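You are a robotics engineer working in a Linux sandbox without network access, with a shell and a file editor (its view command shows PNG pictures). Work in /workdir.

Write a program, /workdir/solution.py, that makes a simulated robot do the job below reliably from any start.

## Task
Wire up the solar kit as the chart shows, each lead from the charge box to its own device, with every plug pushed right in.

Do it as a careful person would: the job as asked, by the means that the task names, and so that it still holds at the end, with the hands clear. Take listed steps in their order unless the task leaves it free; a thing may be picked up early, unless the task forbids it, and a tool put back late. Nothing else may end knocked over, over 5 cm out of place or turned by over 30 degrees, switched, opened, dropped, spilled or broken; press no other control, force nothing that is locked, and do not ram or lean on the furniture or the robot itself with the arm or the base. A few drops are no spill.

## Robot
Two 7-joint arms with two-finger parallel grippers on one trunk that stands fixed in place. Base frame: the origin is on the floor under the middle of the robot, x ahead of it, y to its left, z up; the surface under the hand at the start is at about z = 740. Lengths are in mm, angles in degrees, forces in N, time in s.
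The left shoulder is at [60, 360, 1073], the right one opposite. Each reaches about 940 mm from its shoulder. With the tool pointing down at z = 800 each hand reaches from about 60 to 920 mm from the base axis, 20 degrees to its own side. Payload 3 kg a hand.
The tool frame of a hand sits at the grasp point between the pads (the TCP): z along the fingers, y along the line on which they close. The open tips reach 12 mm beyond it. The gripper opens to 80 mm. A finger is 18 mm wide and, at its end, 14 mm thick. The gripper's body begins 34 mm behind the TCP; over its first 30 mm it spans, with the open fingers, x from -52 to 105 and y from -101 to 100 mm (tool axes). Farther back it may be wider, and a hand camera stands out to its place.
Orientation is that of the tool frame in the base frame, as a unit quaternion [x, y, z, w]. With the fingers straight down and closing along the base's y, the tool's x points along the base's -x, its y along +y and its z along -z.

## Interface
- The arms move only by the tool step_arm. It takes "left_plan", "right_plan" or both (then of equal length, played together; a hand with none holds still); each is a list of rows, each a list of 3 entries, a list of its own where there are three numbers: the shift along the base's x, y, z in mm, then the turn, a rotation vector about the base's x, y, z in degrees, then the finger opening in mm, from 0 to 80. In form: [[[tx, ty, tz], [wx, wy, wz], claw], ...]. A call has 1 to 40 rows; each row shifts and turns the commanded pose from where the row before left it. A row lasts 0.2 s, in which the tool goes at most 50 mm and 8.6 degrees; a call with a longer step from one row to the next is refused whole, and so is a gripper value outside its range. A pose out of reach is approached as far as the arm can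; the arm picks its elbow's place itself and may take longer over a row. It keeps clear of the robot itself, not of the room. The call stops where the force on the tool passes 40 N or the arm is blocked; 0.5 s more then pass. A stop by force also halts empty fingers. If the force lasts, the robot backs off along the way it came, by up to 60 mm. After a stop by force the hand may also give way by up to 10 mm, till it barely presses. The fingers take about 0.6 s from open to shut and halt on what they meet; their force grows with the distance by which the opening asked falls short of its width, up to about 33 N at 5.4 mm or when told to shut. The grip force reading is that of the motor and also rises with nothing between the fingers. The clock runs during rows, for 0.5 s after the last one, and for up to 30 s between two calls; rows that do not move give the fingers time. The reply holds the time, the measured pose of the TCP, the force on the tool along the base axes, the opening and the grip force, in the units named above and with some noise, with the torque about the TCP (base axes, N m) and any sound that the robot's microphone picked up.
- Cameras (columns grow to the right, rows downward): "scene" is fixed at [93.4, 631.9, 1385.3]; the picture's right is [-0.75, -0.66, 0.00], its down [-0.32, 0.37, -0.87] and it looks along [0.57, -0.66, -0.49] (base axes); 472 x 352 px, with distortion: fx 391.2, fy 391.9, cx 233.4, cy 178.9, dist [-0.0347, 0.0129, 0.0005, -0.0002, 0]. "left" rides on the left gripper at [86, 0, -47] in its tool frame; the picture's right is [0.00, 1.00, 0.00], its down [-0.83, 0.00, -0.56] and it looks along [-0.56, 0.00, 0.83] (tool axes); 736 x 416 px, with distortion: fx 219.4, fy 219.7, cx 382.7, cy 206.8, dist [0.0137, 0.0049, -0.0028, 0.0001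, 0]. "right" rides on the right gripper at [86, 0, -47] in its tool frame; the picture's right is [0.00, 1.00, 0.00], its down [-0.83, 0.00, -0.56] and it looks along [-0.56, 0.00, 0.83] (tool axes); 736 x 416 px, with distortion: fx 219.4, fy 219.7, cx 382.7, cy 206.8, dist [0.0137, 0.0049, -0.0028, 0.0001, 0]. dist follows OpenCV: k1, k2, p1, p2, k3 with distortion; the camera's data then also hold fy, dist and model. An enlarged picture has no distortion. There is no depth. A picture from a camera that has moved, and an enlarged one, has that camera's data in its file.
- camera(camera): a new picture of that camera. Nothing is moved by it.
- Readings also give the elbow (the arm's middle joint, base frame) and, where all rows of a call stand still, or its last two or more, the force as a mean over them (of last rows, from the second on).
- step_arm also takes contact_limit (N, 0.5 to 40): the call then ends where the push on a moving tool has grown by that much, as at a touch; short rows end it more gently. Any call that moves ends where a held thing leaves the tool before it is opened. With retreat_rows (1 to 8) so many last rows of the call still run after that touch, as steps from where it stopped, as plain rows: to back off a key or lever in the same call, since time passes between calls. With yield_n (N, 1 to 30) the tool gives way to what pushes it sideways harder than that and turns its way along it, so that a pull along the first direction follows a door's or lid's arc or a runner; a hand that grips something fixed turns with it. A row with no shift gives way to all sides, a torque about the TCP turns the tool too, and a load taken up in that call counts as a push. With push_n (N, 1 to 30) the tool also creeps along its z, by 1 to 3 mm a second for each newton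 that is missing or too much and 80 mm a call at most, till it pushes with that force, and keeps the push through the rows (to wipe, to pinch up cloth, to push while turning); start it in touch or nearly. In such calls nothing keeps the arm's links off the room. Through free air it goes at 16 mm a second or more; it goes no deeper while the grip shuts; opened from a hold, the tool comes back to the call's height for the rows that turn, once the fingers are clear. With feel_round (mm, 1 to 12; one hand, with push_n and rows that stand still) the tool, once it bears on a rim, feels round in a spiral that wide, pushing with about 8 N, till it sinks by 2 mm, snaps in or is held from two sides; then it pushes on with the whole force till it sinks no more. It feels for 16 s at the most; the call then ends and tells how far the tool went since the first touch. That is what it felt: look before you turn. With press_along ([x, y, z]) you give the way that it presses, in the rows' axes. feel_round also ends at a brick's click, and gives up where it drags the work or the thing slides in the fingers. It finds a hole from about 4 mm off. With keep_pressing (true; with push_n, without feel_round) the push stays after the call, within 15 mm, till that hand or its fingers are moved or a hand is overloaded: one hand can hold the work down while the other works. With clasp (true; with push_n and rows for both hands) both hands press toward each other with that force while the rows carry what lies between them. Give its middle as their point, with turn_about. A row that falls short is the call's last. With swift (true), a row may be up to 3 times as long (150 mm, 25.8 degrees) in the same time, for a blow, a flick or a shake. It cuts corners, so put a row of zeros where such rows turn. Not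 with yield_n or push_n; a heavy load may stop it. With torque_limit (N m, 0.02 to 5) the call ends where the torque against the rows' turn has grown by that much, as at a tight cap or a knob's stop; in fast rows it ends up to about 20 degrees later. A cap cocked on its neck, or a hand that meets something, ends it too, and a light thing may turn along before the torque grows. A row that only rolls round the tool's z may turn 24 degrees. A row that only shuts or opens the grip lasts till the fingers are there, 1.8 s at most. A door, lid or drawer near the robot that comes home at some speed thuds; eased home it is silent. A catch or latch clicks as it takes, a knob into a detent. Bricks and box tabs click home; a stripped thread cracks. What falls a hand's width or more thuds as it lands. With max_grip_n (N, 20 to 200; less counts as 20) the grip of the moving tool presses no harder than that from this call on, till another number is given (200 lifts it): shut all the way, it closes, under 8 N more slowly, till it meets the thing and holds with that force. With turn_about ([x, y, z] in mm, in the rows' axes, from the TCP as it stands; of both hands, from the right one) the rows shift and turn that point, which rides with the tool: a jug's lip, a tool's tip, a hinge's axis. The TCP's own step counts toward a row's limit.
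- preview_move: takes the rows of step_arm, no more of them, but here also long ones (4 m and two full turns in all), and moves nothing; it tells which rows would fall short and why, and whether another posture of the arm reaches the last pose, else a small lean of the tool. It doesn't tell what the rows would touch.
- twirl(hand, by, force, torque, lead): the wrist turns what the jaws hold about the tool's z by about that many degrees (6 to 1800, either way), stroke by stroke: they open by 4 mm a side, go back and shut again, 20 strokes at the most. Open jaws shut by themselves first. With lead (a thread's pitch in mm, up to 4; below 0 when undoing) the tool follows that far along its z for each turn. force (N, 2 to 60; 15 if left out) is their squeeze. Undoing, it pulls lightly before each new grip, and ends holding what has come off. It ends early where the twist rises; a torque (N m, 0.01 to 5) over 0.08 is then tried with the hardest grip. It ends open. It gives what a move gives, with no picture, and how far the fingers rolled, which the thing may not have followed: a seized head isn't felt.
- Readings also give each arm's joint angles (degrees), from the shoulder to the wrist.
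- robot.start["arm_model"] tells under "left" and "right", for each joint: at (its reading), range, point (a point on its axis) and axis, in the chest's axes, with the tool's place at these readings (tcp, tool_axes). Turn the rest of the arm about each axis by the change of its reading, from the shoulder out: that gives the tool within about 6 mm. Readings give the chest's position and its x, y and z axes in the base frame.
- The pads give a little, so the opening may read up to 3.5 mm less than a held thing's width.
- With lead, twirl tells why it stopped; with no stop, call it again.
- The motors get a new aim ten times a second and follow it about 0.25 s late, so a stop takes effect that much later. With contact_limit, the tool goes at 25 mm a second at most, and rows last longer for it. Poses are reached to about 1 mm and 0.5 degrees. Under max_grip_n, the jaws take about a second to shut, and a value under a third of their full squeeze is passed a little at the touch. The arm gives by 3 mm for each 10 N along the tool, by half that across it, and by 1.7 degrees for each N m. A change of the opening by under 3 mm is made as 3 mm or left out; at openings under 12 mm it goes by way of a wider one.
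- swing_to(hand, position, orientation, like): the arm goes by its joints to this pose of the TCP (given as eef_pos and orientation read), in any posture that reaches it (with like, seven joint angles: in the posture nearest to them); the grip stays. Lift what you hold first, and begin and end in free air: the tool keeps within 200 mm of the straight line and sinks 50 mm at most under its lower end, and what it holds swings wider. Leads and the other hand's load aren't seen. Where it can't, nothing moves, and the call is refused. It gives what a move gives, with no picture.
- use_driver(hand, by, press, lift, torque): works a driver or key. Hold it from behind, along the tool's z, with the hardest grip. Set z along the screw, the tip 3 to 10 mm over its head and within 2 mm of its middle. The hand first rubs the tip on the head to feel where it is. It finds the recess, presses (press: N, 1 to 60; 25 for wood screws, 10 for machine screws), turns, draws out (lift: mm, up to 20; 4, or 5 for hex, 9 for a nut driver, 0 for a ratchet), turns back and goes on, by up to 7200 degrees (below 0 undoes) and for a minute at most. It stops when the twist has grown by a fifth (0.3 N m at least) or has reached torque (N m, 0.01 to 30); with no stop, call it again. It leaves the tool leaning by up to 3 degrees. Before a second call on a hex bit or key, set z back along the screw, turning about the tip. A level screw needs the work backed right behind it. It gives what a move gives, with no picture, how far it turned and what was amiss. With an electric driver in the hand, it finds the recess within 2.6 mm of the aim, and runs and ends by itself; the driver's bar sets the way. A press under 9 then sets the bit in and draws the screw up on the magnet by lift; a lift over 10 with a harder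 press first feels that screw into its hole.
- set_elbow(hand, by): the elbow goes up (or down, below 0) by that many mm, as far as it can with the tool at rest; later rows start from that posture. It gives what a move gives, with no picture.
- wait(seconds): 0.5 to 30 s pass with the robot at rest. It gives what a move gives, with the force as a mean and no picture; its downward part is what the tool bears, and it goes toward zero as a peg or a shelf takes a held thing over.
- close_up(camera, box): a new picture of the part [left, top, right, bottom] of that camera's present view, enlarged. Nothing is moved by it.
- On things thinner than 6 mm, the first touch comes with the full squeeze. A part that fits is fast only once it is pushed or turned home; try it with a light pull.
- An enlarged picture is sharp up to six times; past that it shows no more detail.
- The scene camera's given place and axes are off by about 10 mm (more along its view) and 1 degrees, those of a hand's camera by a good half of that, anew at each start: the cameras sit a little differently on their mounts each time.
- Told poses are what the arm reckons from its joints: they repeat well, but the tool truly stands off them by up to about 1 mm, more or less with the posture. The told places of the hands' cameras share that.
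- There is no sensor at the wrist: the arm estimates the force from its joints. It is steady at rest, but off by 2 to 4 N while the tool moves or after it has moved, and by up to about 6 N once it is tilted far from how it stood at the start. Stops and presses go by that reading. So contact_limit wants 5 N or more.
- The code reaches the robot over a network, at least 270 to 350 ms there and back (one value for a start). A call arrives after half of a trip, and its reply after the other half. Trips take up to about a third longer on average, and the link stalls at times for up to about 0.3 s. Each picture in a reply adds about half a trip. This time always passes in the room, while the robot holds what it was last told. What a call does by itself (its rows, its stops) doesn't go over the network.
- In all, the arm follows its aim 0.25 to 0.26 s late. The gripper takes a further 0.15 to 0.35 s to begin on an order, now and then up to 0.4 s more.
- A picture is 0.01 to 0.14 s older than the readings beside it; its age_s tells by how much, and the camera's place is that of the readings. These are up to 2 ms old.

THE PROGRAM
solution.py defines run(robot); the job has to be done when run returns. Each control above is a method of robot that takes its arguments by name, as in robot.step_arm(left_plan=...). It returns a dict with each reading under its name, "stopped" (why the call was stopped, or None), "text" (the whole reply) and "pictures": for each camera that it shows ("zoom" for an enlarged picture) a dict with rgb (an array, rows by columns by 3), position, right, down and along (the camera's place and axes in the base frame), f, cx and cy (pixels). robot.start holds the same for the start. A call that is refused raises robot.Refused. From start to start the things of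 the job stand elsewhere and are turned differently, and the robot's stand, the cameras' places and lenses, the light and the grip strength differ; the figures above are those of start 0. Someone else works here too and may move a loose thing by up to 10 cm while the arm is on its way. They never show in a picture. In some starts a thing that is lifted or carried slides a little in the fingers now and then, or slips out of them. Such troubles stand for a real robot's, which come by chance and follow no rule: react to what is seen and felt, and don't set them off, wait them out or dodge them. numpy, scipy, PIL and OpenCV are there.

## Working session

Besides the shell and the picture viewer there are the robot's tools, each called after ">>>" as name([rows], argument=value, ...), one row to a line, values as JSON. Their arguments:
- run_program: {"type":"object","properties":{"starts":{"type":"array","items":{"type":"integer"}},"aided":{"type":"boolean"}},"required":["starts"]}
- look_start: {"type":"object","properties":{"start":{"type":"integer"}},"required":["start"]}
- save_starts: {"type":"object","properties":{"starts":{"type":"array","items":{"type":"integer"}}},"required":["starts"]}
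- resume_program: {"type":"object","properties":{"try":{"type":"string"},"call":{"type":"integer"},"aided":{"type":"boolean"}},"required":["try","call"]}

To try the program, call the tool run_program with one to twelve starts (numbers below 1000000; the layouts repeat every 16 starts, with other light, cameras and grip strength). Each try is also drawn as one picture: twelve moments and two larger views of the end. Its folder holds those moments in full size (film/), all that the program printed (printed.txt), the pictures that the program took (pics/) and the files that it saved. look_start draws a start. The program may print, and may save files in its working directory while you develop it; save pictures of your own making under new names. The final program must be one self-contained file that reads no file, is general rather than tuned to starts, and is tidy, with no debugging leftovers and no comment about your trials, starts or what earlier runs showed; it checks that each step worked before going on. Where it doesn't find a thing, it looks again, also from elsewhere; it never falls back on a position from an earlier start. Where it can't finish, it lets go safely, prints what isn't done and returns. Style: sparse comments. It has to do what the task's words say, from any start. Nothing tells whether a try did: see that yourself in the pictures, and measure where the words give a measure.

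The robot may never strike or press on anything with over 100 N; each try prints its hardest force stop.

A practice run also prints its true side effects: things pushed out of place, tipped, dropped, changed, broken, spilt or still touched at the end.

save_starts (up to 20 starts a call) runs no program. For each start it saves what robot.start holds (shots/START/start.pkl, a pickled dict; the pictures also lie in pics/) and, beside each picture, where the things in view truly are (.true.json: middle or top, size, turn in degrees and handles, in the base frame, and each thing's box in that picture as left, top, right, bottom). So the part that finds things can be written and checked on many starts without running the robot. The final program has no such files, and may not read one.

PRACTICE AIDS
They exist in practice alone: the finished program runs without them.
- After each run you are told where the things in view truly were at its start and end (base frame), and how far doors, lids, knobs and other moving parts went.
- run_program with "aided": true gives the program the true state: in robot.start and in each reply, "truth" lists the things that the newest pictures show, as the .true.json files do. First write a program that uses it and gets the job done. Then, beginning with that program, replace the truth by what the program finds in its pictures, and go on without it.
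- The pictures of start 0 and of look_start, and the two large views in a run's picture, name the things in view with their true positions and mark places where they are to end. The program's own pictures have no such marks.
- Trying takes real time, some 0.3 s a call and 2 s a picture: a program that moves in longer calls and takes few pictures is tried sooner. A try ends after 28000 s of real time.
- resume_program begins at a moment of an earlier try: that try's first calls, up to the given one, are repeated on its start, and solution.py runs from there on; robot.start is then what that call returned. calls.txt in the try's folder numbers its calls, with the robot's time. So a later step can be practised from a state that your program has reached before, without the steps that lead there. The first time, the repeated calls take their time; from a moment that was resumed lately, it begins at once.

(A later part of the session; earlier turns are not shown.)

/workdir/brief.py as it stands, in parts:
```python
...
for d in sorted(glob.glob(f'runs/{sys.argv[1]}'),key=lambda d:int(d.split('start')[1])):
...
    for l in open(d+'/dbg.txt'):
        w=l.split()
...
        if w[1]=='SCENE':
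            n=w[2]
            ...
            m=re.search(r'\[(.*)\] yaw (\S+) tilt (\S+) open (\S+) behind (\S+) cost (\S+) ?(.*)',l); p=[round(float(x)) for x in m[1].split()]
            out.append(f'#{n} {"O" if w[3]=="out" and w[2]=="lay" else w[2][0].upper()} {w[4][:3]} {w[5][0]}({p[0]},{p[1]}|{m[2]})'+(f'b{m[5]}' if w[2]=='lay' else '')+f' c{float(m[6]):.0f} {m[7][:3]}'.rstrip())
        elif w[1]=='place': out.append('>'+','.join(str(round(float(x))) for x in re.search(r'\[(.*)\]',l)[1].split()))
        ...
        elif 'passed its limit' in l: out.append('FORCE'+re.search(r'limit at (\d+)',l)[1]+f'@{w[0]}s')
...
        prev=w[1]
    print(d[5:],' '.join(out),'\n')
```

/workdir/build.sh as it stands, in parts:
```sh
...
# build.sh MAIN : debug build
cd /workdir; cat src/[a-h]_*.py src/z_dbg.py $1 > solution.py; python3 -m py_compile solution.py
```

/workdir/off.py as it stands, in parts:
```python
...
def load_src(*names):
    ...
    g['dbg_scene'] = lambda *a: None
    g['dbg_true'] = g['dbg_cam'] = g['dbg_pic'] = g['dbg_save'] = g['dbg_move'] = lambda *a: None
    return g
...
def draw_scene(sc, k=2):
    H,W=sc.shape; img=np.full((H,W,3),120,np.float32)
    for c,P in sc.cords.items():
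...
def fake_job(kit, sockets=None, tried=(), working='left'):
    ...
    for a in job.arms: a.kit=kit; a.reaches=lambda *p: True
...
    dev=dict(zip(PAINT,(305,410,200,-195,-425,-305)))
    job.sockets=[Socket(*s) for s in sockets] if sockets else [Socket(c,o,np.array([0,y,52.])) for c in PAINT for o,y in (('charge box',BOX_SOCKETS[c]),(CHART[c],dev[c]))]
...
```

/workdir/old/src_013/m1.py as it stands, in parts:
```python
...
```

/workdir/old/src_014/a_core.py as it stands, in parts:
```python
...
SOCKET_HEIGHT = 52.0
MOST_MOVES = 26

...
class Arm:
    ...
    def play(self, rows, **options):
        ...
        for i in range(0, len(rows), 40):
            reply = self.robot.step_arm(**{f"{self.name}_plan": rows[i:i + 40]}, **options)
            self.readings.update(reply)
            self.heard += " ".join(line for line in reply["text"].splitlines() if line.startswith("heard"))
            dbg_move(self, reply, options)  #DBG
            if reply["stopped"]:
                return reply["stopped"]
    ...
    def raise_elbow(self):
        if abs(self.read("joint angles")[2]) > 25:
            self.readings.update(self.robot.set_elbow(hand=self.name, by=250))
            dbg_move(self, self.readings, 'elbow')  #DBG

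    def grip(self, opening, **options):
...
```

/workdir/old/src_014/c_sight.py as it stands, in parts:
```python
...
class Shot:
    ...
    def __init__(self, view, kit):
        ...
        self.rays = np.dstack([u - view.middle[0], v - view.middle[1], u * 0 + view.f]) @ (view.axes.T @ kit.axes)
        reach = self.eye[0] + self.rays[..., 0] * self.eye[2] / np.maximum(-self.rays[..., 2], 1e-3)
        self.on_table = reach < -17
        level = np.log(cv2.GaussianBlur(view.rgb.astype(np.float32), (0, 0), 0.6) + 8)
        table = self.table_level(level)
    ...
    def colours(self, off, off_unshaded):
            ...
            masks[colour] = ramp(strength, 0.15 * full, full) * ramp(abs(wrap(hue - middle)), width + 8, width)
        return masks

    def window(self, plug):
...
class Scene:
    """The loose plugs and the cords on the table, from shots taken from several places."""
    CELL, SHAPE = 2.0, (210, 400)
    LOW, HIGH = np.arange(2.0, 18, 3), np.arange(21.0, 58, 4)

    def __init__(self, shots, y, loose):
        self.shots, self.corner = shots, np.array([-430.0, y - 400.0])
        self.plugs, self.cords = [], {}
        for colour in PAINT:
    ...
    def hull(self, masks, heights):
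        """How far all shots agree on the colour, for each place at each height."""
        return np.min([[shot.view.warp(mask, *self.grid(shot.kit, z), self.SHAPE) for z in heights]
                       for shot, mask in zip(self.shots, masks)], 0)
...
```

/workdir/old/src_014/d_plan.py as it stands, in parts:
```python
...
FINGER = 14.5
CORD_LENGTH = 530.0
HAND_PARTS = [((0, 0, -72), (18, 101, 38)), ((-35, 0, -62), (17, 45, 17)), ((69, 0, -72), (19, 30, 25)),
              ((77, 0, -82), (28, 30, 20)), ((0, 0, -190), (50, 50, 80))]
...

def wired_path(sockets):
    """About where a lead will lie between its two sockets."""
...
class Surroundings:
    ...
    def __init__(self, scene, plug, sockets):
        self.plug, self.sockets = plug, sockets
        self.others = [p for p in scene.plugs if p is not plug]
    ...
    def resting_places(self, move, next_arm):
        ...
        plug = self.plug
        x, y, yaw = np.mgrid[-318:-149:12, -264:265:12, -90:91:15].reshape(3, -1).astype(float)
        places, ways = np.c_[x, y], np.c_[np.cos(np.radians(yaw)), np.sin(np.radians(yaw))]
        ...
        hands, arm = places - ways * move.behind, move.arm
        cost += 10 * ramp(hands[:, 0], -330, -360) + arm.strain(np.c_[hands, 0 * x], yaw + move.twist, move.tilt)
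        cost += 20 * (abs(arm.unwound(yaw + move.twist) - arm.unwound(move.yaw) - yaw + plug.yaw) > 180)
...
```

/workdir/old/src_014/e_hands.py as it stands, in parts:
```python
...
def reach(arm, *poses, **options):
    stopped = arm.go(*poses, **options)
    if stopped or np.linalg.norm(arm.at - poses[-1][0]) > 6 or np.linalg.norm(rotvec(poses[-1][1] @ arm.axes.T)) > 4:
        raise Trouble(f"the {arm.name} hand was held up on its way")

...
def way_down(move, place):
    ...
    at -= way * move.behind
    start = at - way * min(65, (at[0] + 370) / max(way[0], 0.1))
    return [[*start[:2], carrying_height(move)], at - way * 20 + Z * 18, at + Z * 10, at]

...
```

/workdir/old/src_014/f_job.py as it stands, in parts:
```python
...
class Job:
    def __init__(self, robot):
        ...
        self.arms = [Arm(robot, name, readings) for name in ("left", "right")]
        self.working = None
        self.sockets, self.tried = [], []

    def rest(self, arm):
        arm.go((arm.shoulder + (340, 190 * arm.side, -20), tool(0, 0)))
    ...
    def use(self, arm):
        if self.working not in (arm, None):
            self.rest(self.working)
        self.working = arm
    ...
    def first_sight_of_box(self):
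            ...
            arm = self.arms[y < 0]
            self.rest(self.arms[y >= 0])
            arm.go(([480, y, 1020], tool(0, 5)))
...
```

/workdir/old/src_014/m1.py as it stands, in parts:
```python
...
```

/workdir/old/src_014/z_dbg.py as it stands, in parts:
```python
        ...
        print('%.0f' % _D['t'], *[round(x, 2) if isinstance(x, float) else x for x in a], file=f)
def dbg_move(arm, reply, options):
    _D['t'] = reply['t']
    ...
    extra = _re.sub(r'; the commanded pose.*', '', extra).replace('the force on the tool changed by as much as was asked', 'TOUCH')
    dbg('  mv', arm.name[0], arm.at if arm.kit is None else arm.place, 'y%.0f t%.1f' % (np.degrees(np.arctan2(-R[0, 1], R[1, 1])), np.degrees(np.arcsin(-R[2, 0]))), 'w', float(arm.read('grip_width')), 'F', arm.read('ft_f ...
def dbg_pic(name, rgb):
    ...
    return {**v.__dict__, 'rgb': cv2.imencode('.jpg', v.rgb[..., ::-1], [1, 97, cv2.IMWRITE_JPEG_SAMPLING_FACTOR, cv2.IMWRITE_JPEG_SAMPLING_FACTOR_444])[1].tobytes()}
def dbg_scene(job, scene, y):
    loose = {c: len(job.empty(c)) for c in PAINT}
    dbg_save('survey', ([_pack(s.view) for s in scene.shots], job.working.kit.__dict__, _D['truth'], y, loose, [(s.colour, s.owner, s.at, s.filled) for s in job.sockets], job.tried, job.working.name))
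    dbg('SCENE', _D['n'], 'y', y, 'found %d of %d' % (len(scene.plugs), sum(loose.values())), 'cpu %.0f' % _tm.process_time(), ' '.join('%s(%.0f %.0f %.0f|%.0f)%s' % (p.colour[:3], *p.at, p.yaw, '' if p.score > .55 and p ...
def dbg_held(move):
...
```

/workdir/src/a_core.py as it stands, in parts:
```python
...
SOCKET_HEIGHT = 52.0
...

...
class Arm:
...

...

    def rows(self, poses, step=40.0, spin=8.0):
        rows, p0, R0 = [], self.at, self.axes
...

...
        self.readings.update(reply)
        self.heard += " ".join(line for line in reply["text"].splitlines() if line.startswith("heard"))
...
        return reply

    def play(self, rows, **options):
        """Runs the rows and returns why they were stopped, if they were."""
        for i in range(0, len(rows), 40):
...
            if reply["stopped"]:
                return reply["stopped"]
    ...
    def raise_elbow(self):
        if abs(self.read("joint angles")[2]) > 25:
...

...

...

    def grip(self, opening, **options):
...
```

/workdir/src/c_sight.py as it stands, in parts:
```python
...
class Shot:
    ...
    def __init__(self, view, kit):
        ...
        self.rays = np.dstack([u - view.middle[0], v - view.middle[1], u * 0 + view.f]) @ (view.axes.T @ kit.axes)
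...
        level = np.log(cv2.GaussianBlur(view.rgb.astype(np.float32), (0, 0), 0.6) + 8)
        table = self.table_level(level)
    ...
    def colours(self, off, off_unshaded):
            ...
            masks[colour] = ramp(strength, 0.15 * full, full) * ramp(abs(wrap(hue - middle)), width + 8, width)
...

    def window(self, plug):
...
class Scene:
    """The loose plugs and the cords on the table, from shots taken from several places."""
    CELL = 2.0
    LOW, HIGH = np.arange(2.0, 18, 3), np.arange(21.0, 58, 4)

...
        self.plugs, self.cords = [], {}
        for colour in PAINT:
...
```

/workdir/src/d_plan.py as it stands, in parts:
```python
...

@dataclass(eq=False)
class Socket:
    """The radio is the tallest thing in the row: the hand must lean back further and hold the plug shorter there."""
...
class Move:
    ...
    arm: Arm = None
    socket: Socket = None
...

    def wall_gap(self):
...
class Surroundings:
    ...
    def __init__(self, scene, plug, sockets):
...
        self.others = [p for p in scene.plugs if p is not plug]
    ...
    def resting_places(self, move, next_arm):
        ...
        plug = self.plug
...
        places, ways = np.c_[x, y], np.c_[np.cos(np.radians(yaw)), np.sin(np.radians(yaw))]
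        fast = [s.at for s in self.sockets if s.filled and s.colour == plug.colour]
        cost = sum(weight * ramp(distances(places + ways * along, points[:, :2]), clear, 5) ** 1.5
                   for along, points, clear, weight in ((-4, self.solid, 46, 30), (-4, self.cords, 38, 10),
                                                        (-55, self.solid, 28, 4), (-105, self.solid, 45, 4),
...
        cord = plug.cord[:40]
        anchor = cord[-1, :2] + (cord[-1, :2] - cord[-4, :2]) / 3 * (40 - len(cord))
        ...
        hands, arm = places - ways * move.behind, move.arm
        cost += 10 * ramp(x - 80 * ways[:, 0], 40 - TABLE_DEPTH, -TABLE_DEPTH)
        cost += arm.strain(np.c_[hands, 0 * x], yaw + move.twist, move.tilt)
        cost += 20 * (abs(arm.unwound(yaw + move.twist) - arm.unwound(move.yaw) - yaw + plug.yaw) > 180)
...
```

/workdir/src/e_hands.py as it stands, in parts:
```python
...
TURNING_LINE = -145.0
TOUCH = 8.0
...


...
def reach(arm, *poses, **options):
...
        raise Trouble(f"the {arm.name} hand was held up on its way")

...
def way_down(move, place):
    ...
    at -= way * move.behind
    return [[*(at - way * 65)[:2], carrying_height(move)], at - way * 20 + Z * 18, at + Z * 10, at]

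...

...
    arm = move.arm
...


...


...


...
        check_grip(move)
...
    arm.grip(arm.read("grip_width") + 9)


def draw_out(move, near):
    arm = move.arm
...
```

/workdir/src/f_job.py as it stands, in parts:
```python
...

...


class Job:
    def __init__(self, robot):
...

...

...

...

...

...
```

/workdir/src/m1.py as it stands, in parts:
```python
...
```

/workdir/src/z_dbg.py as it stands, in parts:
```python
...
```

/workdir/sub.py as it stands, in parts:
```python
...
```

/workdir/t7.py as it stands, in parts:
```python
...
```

View /workdir/v/m.png

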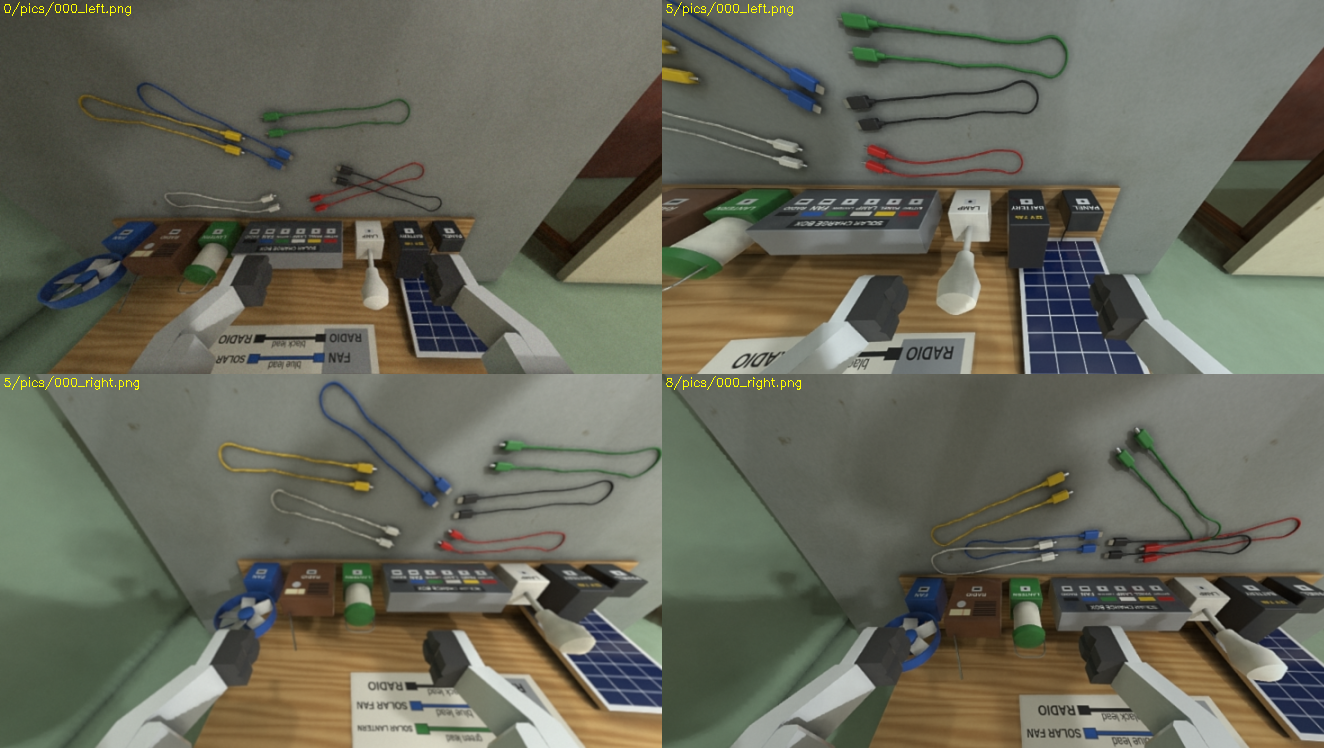

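```bash
cd /workdir && python3 - <<'E'
from sub import sub
sub('A','MOST_MOVES = 26','TABLE_DEPTH, TABLE_HALF_WIDTH = 500.0, 700.0\nMOST_MOVES = 28')
sub('A','''    def rows(self, poses''','''    def within_reach(self, at, R):
        """The pose, drawn in level towards the shoulder if the arm would be at full stretch."""
        way = at - R[:, 2] * 210 - self.shoulder
        spare = np.sqrt(775 ** 2 - way[2] ** 2) / np.linalg.norm(way[:2])
        return at - way * (1, 1, 0) * max(1 - spare, 0), R

    def rows(self, poses''')
sub('A','''            reply = self.robot.step_arm(**{f"{self.name}_plan": rows[i:i + 40]}, **options)
            self.readings.update(reply)
            self.heard += " ".join(line for line in reply["text"].splitlines() if line.startswith("heard"))
            dbg_move(self, reply, options)  #DBG
''','''            reply = self.note(self.robot.step_arm(**{f"{self.name}_plan": rows[i:i + 40]}, **options))
''')
sub('A','''    def play(self''','''    def note(self, reply):
        self.readings.update(reply)
        self.heard += " ".join(line for line in reply["text"].splitlines() if line.startswith("heard"))
        dbg_move(self, reply)  #DBG
        return reply

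    def play(self''')
sub('A','''            self.readings.update(self.robot.set_elbow(hand=self.name, by=250))
            dbg_move(self, self.readings, 'elbow')  #DBG
''','''            self.note(self.robot.set_elbow(hand=self.name, by=250))

    def is_at(self, at, R):
        return np.linalg.norm(self.at - at) < 6 and np.linalg.norm(rotvec(R @ self.axes.T)) < 4

    def rest(self):
        """Takes the hand out of the other arm's way, with the elbow up."""
        at, R = self.shoulder + (340, 190 * self.side, -20), tool(0, 0)
        self.go(((self.at + at) / 2, tool(self.yaw / 2 if self.kit else 0, 0)), (at, R))
        if not self.is_at(at, R):
            self.note(self.robot.swing_to(hand=self.name, position=at.tolist(), orientation=[0.0, 1.0, 0.0, 0.0],
                                          like=[0.0, -20.0, 0.0, 130.0, 0.0, 70.0, 0.0]))
        if not self.is_at(at, R):
            raise Trouble(f"the {self.name} arm is stuck")
        self.raise_elbow()
''')
sub('Z','def dbg_move(arm, reply, options):','def dbg_move(arm, reply):')
sub('Z',"[[2, 4, 5, 6]]","")
sub('Z',"def dbg_scene(job, scene, y):\n","def dbg_scene(job, scene):\n    y = (scene.middle, scene.half)\n")
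sub('Z',"'y', y, 'found","'at', '%d,%d' % tuple(scene.middle), 'found")
open('src/z_dbg.py','a').write('''def dbg_true(what, arm, colour):
    dbg('    TRUE', what, ' '.join('(%.0f %.0f %.0f|%.0f t%.0f)' % (*arm.kit.local(t['centre']), wrap(t['yaw'] + 90), t['tilt']) for t in _D['truth'] or [] if t['name'] == colour + ' plug'))
def dbg_cam(arm, name):
    r = arm.robot.camera(camera='scene'); _D['truth'] = r.get('truth')
    dbg_pic(name, r['pictures']['scene']['rgb'])
''')

sub('C','''        reach = self.eye[0] + self.rays[..., 0] * self.eye[2] / np.maximum(-self.rays[..., 2], 1e-3)
        self.on_table = reach < -17
''','''        x, y = (self.eye[i] + self.rays[..., i] * self.eye[2] / np.maximum(-self.rays[..., 2], 1e-3) for i in (0, 1))
        self.within_edges = (x > 4 - TABLE_DEPTH) & (abs(y) < TABLE_HALF_WIDTH - 4)
        self.on_table = self.within_edges & (x < -17)
''')
sub('C','        return masks\n','        return {colour: mask * self.within_edges for colour, mask in masks.items()}\n')
sub('C','''    CELL, SHAPE = 2.0, (210, 400)
''','''    CELL = 2.0
''')
sub('C','''    def __init__(self, shots, y, loose):
        self.shots, self.corner = shots, np.array([-430.0, y - 400.0])
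''','''    def __init__(self, shots, middle, half, loose):
        self.shots, self.middle, self.half = shots, middle, half
        self.corner = middle - 1.35 * half
        self.shape = tuple(int(size / self.CELL) for size in np.minimum(middle + 1.35 * half, (-10, np.inf)) - self.corner)
''')
sub('C','self.SHAPE','self.shape')

s=open('src/d_plan.py').read()
a=s.index('def wired_path'); b=s.index('@dataclass(eq=False)\nclass Socket'); s=s[:a]+s[b:]
s=s.replace('CORD_LENGTH = 530.0\n','')
s=s.replace("self.plug, self.sockets = plug, sockets","self.scene, self.plug, self.sockets = scene, plug, sockets")
a=s.index('        x, y, yaw = np.mgrid[-318'); b=s.index('        cord = plug.cord[:40]')
s=s[:a]+'''        low = np.maximum(self.scene.middle - 0.9 * self.scene.half, (55 - TABLE_DEPTH, 65 - TABLE_HALF_WIDTH))
        high = np.minimum(self.scene.middle + 0.9 * self.scene.half, (-145, TABLE_HALF_WIDTH - 65))
        x, y, yaw = np.mgrid[high[0]:low[0]:-12, low[1]:high[1]:12, -120:121:15].reshape(3, -1)
        places, ways = np.c_[x, y], np.c_[np.cos(np.radians(yaw)), np.sin(np.radians(yaw))]
        fast = [s.at for s in self.sockets if s.filled and s.colour == plug.colour]
        cost = sum(weight * ramp(distances(places + ways * along, points[:, :2]), clear, 5) ** 1.5
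                   for along, points, clear, weight in ((-4, self.solid, 46, 30), (-4, self.cords, 38, 10),
                                                        (-55, self.solid, 28, 4), (-105, self.solid, 45, 4),
                                                        (-35, self.cords[self.cords[:, 2] > 25], 110, 8)))
'''+s[b:]
s=s.replace("10 * ramp(hands[:, 0], -330, -360) + arm.strain","10 * ramp(x - 80 * ways[:, 0], 40 - TABLE_DEPTH, -TABLE_DEPTH)\n        cost += arm.strain")
open('src/d_plan.py','w').write(s)

sub('E','TOUCH = 8.0\n','TOUCH = 8.0\nHOIST_HEIGHT = 615.0\n')
sub('E','''    stopped = arm.go(*poses, **options)
    if stopped or np.linalg.norm(arm.at - poses[-1][0]) > 6 or np.linalg.norm(rotvec(poses[-1][1] @ arm.axes.T)) > 4:
''','''    if arm.go(*poses, **options) or not arm.is_at(*poses[-1]):
''')
sub('E','''    start = at - way * min(65, (at[0] + 370) / max(way[0], 0.1))
    return [[*start[:2], carrying_height(move)], at''','''    return [[*(at - way * 65)[:2], carrying_height(move)], at''')
sub('E','''def draw_out(''','''def way_to_lane(move):
    """Stations (x, y, z, yaw, tilt) that hoist a lead clear of the table and pay it out along a lane, free plug first."""
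    arm = move.arm
    start, end = move.lane if move.twist == 180 else move.lane[::-1]
    yaw = np.degrees(np.arctan2(end[1] - start[1], end[0] - start[0]))
    above = [min(move.at[0], TURNING_LINE), move.at[1], HOIST_HEIGHT]
    apex = arm.kit.local(arm.within_reach(*arm.pose(above, 0, 0))[0])
    first, last = arm.unwound(move.yaw), arm.unwound(yaw + move.twist)
    return np.array([[*above[:2], carrying_height(move), first, move.tilt], [*apex, first, 0], [*start, HOIST_HEIGHT, last, 0]]
                    + [[*at, last, move.tilt] for at in way_down(move, [*end, yaw])])


def eased(arm, start, end, rows):
    """Poses from one station to the next that gather and lose speed gently, so that a hanging lead does not swing."""
    shares = (1 - np.cos(np.linspace(0, np.pi, rows + 1)[1:, None])) / 2
    return [arm.pose(station[:3], *station[3:]) for station in start + (end - start) * shares]


def can_be_made(move):
    poses = way_to(move)
    if move.kind == "lay out":
        stations = way_to_lane(move)
        poses += [pose for start, end in zip(stations, stations[1:]) for pose in eased(move.arm, start, end, 2)]
    return move.arm.reaches(*poses)


def lay_out(move):
    arm, stations = move.arm, way_to_lane(move)
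    reach(arm, arm.pose(stations[0, :3], *stations[0, 3:]), step=14)
    for start, end, rows in zip(stations, stations[1:], (30, 30, 38)):
        reach(arm, *eased(arm, start, end, rows))
        dbg_cam(arm, 'hoist') if end[2] > 300 else None; dbg_true('hoist', arm, move.plug.colour)  #DBG
        check_grip(move)
    arm.go(*(arm.pose(station[:3], *station[3:]) for station in stations[4:]), contact_limit=TOUCH)
    arm.grip(arm.read("grip_width") + 9)


def draw_out(''')
sub('D','    socket: Socket = None\n','    socket: Socket = None\n    lane: np.ndarray = None\n')

s=open('src/f_job.py').read()
s=s.replace('''class Job:
''','''MIDDLE = (-185, 0)
SEARCH = [MIDDLE, (-370, 0)] + [(x, y * side) for x, y in ((-185, 300), (-370, 280), (-185, 540), (-370, 540)) for side in (1, -1)]
LANES = np.array([[(-440, 60), (-430, 635)], [(-360, 60), (-330, 635)], [(-275, 60), (-230, 635)]], float)


class Job:
''')
a=s.index('    def rest(self'); b=s.index('    def use(')
s=s[:a]+s[b:]
s=s.replace('self.rest(self.working)','self.working.rest()').replace('self.rest(self.arms[y >= 0])','self.arms[y >= 0].rest()')
s=s.replace("self.sockets, self.tried = [], []\n","self.sockets, self.tried, self.laid_out = [], [], []\n        self.last_seen = {colour: [] for colour in CHART}\n")
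a=s.index('    def shot_from')
s=s[:a]+'''    def arm_for(self, colour):
        """The arm on the side of this lead's device."""
        return self.arms[int([s for s in self.sockets if s.colour == colour][-1].at[1] < 0)]

    def shot_from(self, eye, points):
        """A shot from this place of the camera, with the fingers just out of the way of the points."""
        arm = self.working
        arm.opening = 80.0
        camera = arm.mount_at + arm.mount_axes @ arm.mount_error[:3]
        tilt = np.degrees(np.arctan2(points[:, 0].max() - eye[0], eye[2] - 30) - np.arctan2(camera[0] - 9, 12 - camera[2]))
        R = tool(arm.kit.yaw, tilt)
        goal, R = arm.within_reach(arm.kit.base(eye) - R @ camera, R)
        arm.go(((arm.at + goal) / 2, tool(arm.kit.yaw + arm.yaw / 2, (arm.tilt + tilt) / 2)), (goal, R), step=48, spin=8.4)
        arm.raise_elbow()
        return Shot(arm.look(arm.kit.base(points)), arm.kit)

    def survey(self, place):
        """The scene round a place. Away from the devices the hand can come lower and see a smaller part better."""
        middle = np.clip(place, (-385, -540), (MIDDLE[0], 540)).astype(float)
        scale, side = np.interp(middle[0], (-275, MIDDLE[0]), (0.7, 1.0)), self.working.side
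        half = np.array([185, 280]) * scale
        eyes = [*middle, 0] + scale * np.array([(5, 120 * side, 340), (-95, -140 * side, 330), (-215, 40 * side, 320)])
        shots = [self.shot_from(eye, around([*middle, 10], [*half, 10])) for eye in eyes]
        scene = Scene(shots, middle, half, {colour: len(self.empty(colour)) for colour in CHART})
        for colour, places in self.last_seen.items():
            found = [plug.at[:2] for plug in scene.plugs if plug.colour == colour]
            places[:] = (found + [p for p in places if (abs(p - middle) > half).any()])[:2]
        dbg_scene(self, scene)  #DBG
        return scene

    def priced(self, near, moves, arms, extra):
        """The cheapest of these moves for these arms, with what hinders them added to their cost."""
        priced = []
        for move in sorted(moves, key=lambda m: m.cost):
            if move.wall_gap() < 2.5 or sum(m.cost < move.cost + extra for m in priced) > 3:
                continue
            cost = move.cost + extra + near.hindrance(move)
            cost += 2.5 * sum(kind == move.kind and np.linalg.norm(at - move.at) < 10 for kind, at in self.tried)
            for arm in arms:
                strain = arm.strain(move.at, move.yaw, move.tilt) + (arm.strain(move.socket.at - X * 25, 0) if move.socket else 0)
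                priced.append(replace(move, arm=arm, cost=cost + strain + 0.5 * (arm is not self.working)))
        return priced

    def ways_to_lay_out(self, near):
        """The leads that lie farthest from the devices go first, each to the outermost lane that is free."""
        arm = self.arm_for(near.plug.colour)
        lane = LANES[sum(self.arm_for(colour) is arm for colour in self.laid_out) % len(LANES)] * (1, arm.side)
        holds = [replace(move, kind="lay out", lane=lane) for move in near.holds() if move.behind <= 45]
        return self.priced(near, holds, [arm], 0)

    def ways_to_plug_in(self, near):
        socket = min(self.empty(near.plug.colour), key=lambda s: abs(s.at[1] - 0.7 * near.plug.at[1]))
        return self.priced(near, near.takes(socket), self.arms, 0)

    def options(self, scene, colours, ways):
        """All moves, the best first. A plug is only moved aside to make it or its neighbour easier to take."""
        options, wanted = [], [plug for plug in scene.plugs if plug.colour in colours]
        for plug in scene.plugs:
            if not any(np.linalg.norm(plug.at - p.at) < 60 for p in wanted):
                continue
            near = Surroundings(scene, plug, self.sockets)
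            detour = 3.5 if plug in wanted else 8.0
            moves = self.priced(near, near.holds(), self.arms, detour) + (ways(near) if plug in wanted else [])
            if plug.at[0] > near.open_ground + 8:
                plugs, cords = near.in_lane()
                moves += self.priced(near, near.rakes(), self.arms, detour - 2 + 6 * len(plugs) + 2 * cords)
            options += [(replace(move, cost=move.cost + 4 * ramp(plug.at[0], -320, -120)), near) for move in moves]
        return sorted(options, key=lambda option: option[0].cost)

    def choose(self, options):
        for move, near in options[:10]:
            if move.cost < 30:
                self.use(move.arm)
                self.tried.append((move.kind, move.at))
                dbg('MOVE', move.kind, move.plug.colour, move.arm.name, move.at, 'yaw %.0f tilt %.0f open %.0f behind %.0f cost %.1f' % (move.yaw, move.tilt, move.opening, move.behind, move.cost), move.socket.owner if move.socket else '')  #DBG
                if can_be_made(move):
                    return move, near
        return None

    def carry_out(self, move, near):
        colour, guarded = move.plug.colour, any(s.filled for s in self.sockets)
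        if move.kind == "draw out":
            draw_out(move, near)
            return
        tip = pick_up(move, near, 120 if move.socket else carrying_height(move))
        if move.kind == "lay out":
            lay_out(move)
            self.laid_out.append(colour)
            self.last_seen[colour] = list(move.lane)
            return
        if move.socket:
            carry(move, move.socket.at, 0, 110, guarded)
            plug_in(move, tip)
            if move.socket.filled:
                return
        lay_down(move, near.resting_places(move, self.arm_for(colour)), guarded)

    def make(self, move, near):
        self.moves_left -= 1
        places = self.last_seen[move.plug.colour]
        places[:] = [p for p in places if np.linalg.norm(p - move.plug.at[:2]) > 1]
        try:
            self.carry_out(move, near)
        except (Trouble, self.robot.Refused) as trouble:
            dbg('TROUBLE', trouble)  #DBG
        if not (move.socket and move.socket.filled):
            places.append(move.arm.place[:2])
        self.clear_hand()

    def advance(self, colours, places, ways):
        """Looks for these leads, at the given places first, and makes the best move. Tells whether there was one."""
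        for place in places + SEARCH:
            if self.moves_left <= 0:
                break
            if abs(place[1]) > 150:
                self.use(self.arms[int(place[1] < 0)])
            elif len(colours) == 1:
                self.use(self.arm_for(colours[0]))
            choice = self.choose(self.options(self.survey(place), colours, ways))
            if choice:
                self.make(*choice)
                return True
        return False

    def lay_out_leads(self):
        """Clears the ground before the sockets, so that no wired lead will come to lie on a loose one."""
        while waiting := [colour for colour in CHART if self.empty(colour) and colour not in self.laid_out]:
            if not self.advance(waiting, [MIDDLE] + [p for c in waiting for p in self.last_seen[c]], self.ways_to_lay_out):
                return

    def wire_up(self):
        for colour in [c for c in CHART if c not in self.laid_out] + self.laid_out[::-1]:
            while self.empty(colour):
                if not self.advance([colour], sorted(self.last_seen[colour], key=lambda p: -abs(p[1])), self.ways_to_plug_in):
                    break
'''
s=s.replace("        self.working = None\n","        self.working, self.moves_left = None, MOST_MOVES\n")
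open('src/f_job.py','w').write(s)
open('src/m1.py','w').write('''def run(robot):
    job = Job(robot)
    job.measure_kit()
    job.lay_out_leads()
    job.wire_up()
    for arm in sorted(job.arms, key=lambda a: a is not job.working):
        job.use(arm)
        for y in (60, 310):
            s = job.shot_from((-110, y * arm.side, 270), around((-30, y * arm.side, 52), (45, 150, 10)))
            dbg_save('final', ([_pack(s.view)], arm.kit.__dict__, _D['truth'], [(s.colour, s.owner, s.at, s.filled) for s in job.sockets]))
    arm.rest()
    print('empty', [(s.colour, s.owner) for s in job.empty()], MOST_MOVES - job.moves_left)
''')
s=open('t8.py').read()
s=s.replace("sc=Scene([Shot(v,kit) for v in V],y,loose)","y=y if isinstance(y,tuple) else (np.array([-185.,y]),np.array([185.,280]))\n    sc=Scene([Shot(v,kit) for v in V],*y,loose)")
open('t8.py','w').write(s)
s=open('off.py').read()
s=s.replace("sc.SHAPE","sc.shape").replace("    job.rest=lambda a: None\n","    for a in job.arms: a.rest=lambda: None\n").replace("g['dbg_pic'] =","g['dbg_true'] = g['dbg_cam'] = g['dbg_pic'] =")
open('off.py','w').write(s)
s=open('t13.py').read()
s=s.replace("sc.corner[0]+420","sc.corner[0]+2*sc.shape[0]").replace("sc.corner[1]+800","sc.corner[1]+2*sc.shape[1]")
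open('t13.py','w').write(s)
s=open('brief.py').read()
s=s.replace("            if w[6]!=w[8]: out.append(f'<{w[6]}/{w[8]}>')\n","            if out and out[-1].startswith('@') or prev=='SCENE': out.append('@'+w[4])\n").replace("        if len(w)<2: continue\n","        if len(w)<2 or w[1]=='mv' and 'passed its' not in l and 'pop' not in l and 'thud' not in l: continue\n").replace("out=[];n=0","out=[];n=0;prev=''").replace("{w[2][0].upper()}","{\"O\" if w[3]==\"out\" and w[2]==\"lay\" else w[2][0].upper()}").replace("    print(d[5:]","        if 'heard: pop' in l: out.append('POP@'+w[0])\n        if 'thud' in l: out.append('THUD@'+w[0])\n        prev=w[1]\n    print(d[5:]").replace("out and out[-1].startswith('@') or ","")
open('brief.py','w').write(s)
open('t7.py','w').write('''from t8 import *
G['dbg']=lambda *a: print(a[1],a[2][:3],a[3][0],a[4][:2].round().astype(int),a[5].replace('yaw ','y').replace('tilt ','t').replace('open ','o').replace('behind ','b').replace('cost ','c'),end='; ') if a[0]=='MOVE' else None
def straight(p,n=45): return np.array([[*(p.at-heading(p.yaw)*(30+5*i))[:2],2] for i in range(n)])
for d in sorted(glob.glob(sys.argv[1])):
    f=sorted(glob.glob(d+'/d*survey.pkl'))[0]; print(f)
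    V,kit,T,sc,job=load(f); t0=time.time()
    for k in range(14):
        waiting=[c for c in CHART if c not in job.laid_out]
        if not waiting: break
        ch=job.choose(job.options(sc,waiting,job.ways_to_lay_out))
        if ch is None: print('none'); break
        move,sur=ch; p=move.plug; c=p.colour
        sc.plugs.remove(p); sc.cords[c]=sc.cords[c][distances(sc.cords[c][:,:2],np.vstack([p.cord,p.points()])[:,:2])>7]
        if move.kind=='lay out':
            job.laid_out.append(c); sc.plugs=[q for q in sc.plugs if q.colour!=c]; sc.cords[c]=sc.cords[c][:0]
            continue
        if move.kind=='draw out': q=Plug(c,[sur.open_ground,p.at[1],p.half[2],90*np.sign(p.yaw),0,0])
        else:
            pl=sur.resting_places(move,job.arm_for(c))[0]; print('->',pl.astype(int),end='; ')
            q=Plug(c,[*pl[:2],p.half[2],pl[2]+.2*(p.yaw-pl[2]),0,0])
        q.cord=straight(q); sc.plugs.append(q)
    print('%d moves %.1f s'%(k,time.time()-t0))
''')
E
./build.sh src/m1.py && python3 t7.py 'runs/014*'; python3 -c "
import pickle
s=pickle.load(open('/workdir/shots/0/start.pkl','rb')); print(s['arm_model']['left']['axis'])"; grep -h "mv" runs/014_start2/dbg.txt | sed -n '1p;15,17p'
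```

```text
runs/014_start0/d001_survey.pkl
lay out gre r [-284   17] y95 t0 o19 b28 c2.4; lay out yel l [-248 -128] y254 t0 o19 b28 c3.7; lay out blu r [-187   21] y60 t0 o22 b-28 c4.9; lay out bla r [-115  153] y70 t20 o19 b28 c6.7; draw out whi r [-55 -80] y0 t35 o0 b0 c9.7; lay out whi l [-122  -65] y270 t0 o24 b0 c4.8; draw out red l [-57  52] y0 t35 o0 b0 c12.5; lay out red l [-122   62] y-90 t0 o24 b0 c4.0; 8 moves 3.4 s
runs/014_start1/d001_survey.pkl
lay out yel l [-239 -160] y285 t0 o19 b0 c2.6; lay out gre r [-253   54] y56 t0 o19 b28 c3.1; lay out bla r [-150   46] y-60 t0 o19 b28 c4.6; draw out red r [-50 143] y0 t35 o0 b0 c8.6; lay out red l [-122  127] y-90 t0 o24 b0 c4.5; draw out whi l [ -54 -134] y0 t35 o0 b0 c9.8; lay out whi l [-122 -119] y270 t0 o24 b0 c4.3; lay aside blu l [-104  -16] y278 t20 o22 b-28 c11.4; -> [-145  -48  105]; lay out blu r [-145  -48] y104 t0 o28 b0 c4.0; 9 moves 2.4 s
runs/014_start10/d001_survey.pkl
lay out yel l [-240 -156] y293 t0 o19 b0 c2.6; lay out gre r [-262  -33] y107 t0 o19 b0 c2.7; lay out bla r [-156  112] y100 t0 o19 b28 c4.5; lay out blu r [-166  -48] y103 t0 o19 b28 c3.8; draw out whi r [ -66 -152] y0 t35 o0 b0 c7.4; lay out whi l [-122 -136] y270 t0 o24 b0 c4.8; draw out red l [-49  77] y0 t35 o0 b0 c7.9; lay out red l [-122   62] y-90 t0 o24 b0 c4.0; 8 moves 3.0 s
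runs/014_start15/d001_survey.pkl
lay out yel l [-265  -94] y302 t0 o19 b0 c2.6; lay out gre r [-225  136] y108 t0 o19 b0 c3.4; lay out blu r [-211   12] y57 t0 o19 b28 c3.8; draw out red r [-52 170] y0 t35 o0 b0 c10.3; lay out red l [-122  154] y-90 t0 o24 b0 c4.5; lay out bla r [-100  -69] y63 t20 o17 b-28 c11.2; draw out whi r [-83  23] y0 t35 o0 b0 c7.1; lay out whi l [-122   31] y270 t0 o24 b0 c4.8; 8 moves 3.5 s
runs/014_start2/d001_survey.pkl
lay out yel l [-244 -120] y300 t0 o19 b0 c2.5; lay out gre r [-253  164] y82 t0 o19 b28 c2.9; lay out bla r [-164  100] y96 t0 o28 b0 c3.9; lay out blu r [-131 -122] y97 t0 o19 b28 c4.5; lay out red l [-141   10] y-85 t0 o19 b0 c4.8; draw out whi l [-56 -68] y0 t35 o0 b0 c11.4; lay out whi l [-122  -52] y270 t0 o24 b0 c4.3; 7 moves 3.6 s
runs/014_start6/d001_survey.pkl
lay out yel l [-229 -176] y250 t0 o19 b0 c2.8; lay out gre r [-246  100] y99 t0 o19 b0 c3.0; lay out blu r [-119  -65] y114 t0 o19 b28 c4.6; lay out bla r [-169  131] y94 t0 o14 b28 c4.9; lay out whi l [-109 -133] y278 t0 o19 b0 c5.6; lay out red l [-99 126] y-56 t20 o26 b28 c6.3; 6 moves 3.4 s
runs/014_start7/d001_survey.pkl
lay out yel l [-242  -83] y279 t0 o19 b0 c2.6; lay out bla r [-200   69] y-53 t0 o19 b28 c4.2; lay out blu r [-153 -143] y93 t0 o19 b28 c4.1; lay out gre r [-218  163] y121 t0 o19 b-8 c4.3; lay out whi l [-100  -65] y65 t20 o19 b28 c5.8; draw out red l [-56 107] y0 t35 o0 b0 c7.1; lay out red l [-122   99] y-90 t0 o24 b0 c4.0; 7 moves 2.5 s
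runs/014_start8/d001_survey.pkl
lay out yel l [-225 -150] y294 t0 o19 b0 c2.9; lay out gre r [-301  -38] y53 t0 o22 b-28 c3.5; lay out blu r [-110  -85] y95 t0 o19 b28 c4.8; draw out whi r [ -72 -168] y0 t35 o0 b0 c8.2; lay out whi l [-122 -152] y270 t0 o24 b0 c4.9; draw out bla l [-78   0] y0 t35 o0 b0 c9.4; lay out bla r [-122   10] y90 t0 o28 b0 c4.8; lay aside red r [-91 138] y-57 t20 o21 b55 c12.8; -> [-145   48  -75]; lay out red l [-145   48] y-76 t0 o24 b0 c4.0; 9 moves 2.4 s
[[0.0, 0.0, -1.0], [0.1939, 0.981, 0.0], [0.3371, -0.0666, -0.9391], [0.3247, 0.9445, 0.0495], [-0.8692, 0.2773, 0.4094], [0.304, 0.9527, 0.0], [0.0001, 0.0, 1.0]]
4   mv l [ 400.4  550.4 1052.3] y-0 t-0.0 w 79.9 F [ 1  2 -1] q [-22 -12  59 -19] 
49   mv l [652.   87.6 944.7] y-35 t30.0 w 79.9 F [0 3 0] q [ 28 -16   7  -1] 
53   mv l [663.  -52.6 943.3] y35 t30.2 w 79.9 F [-1  2  1] q [-19 -24  49  90] 
56   mv l [647.3 -49.8 913.4] y-1 t25.1 w 79.9 F [-1  0  1] q [-17 -39  54  59] 
```

```bash
cd /workdir && python3 - <<'E'
from sub import sub
sub('F','if move.behind <= 45]','if -10 <= move.behind <= 30]')
E
./build.sh src/m1.py
```

```text
(no output)
```

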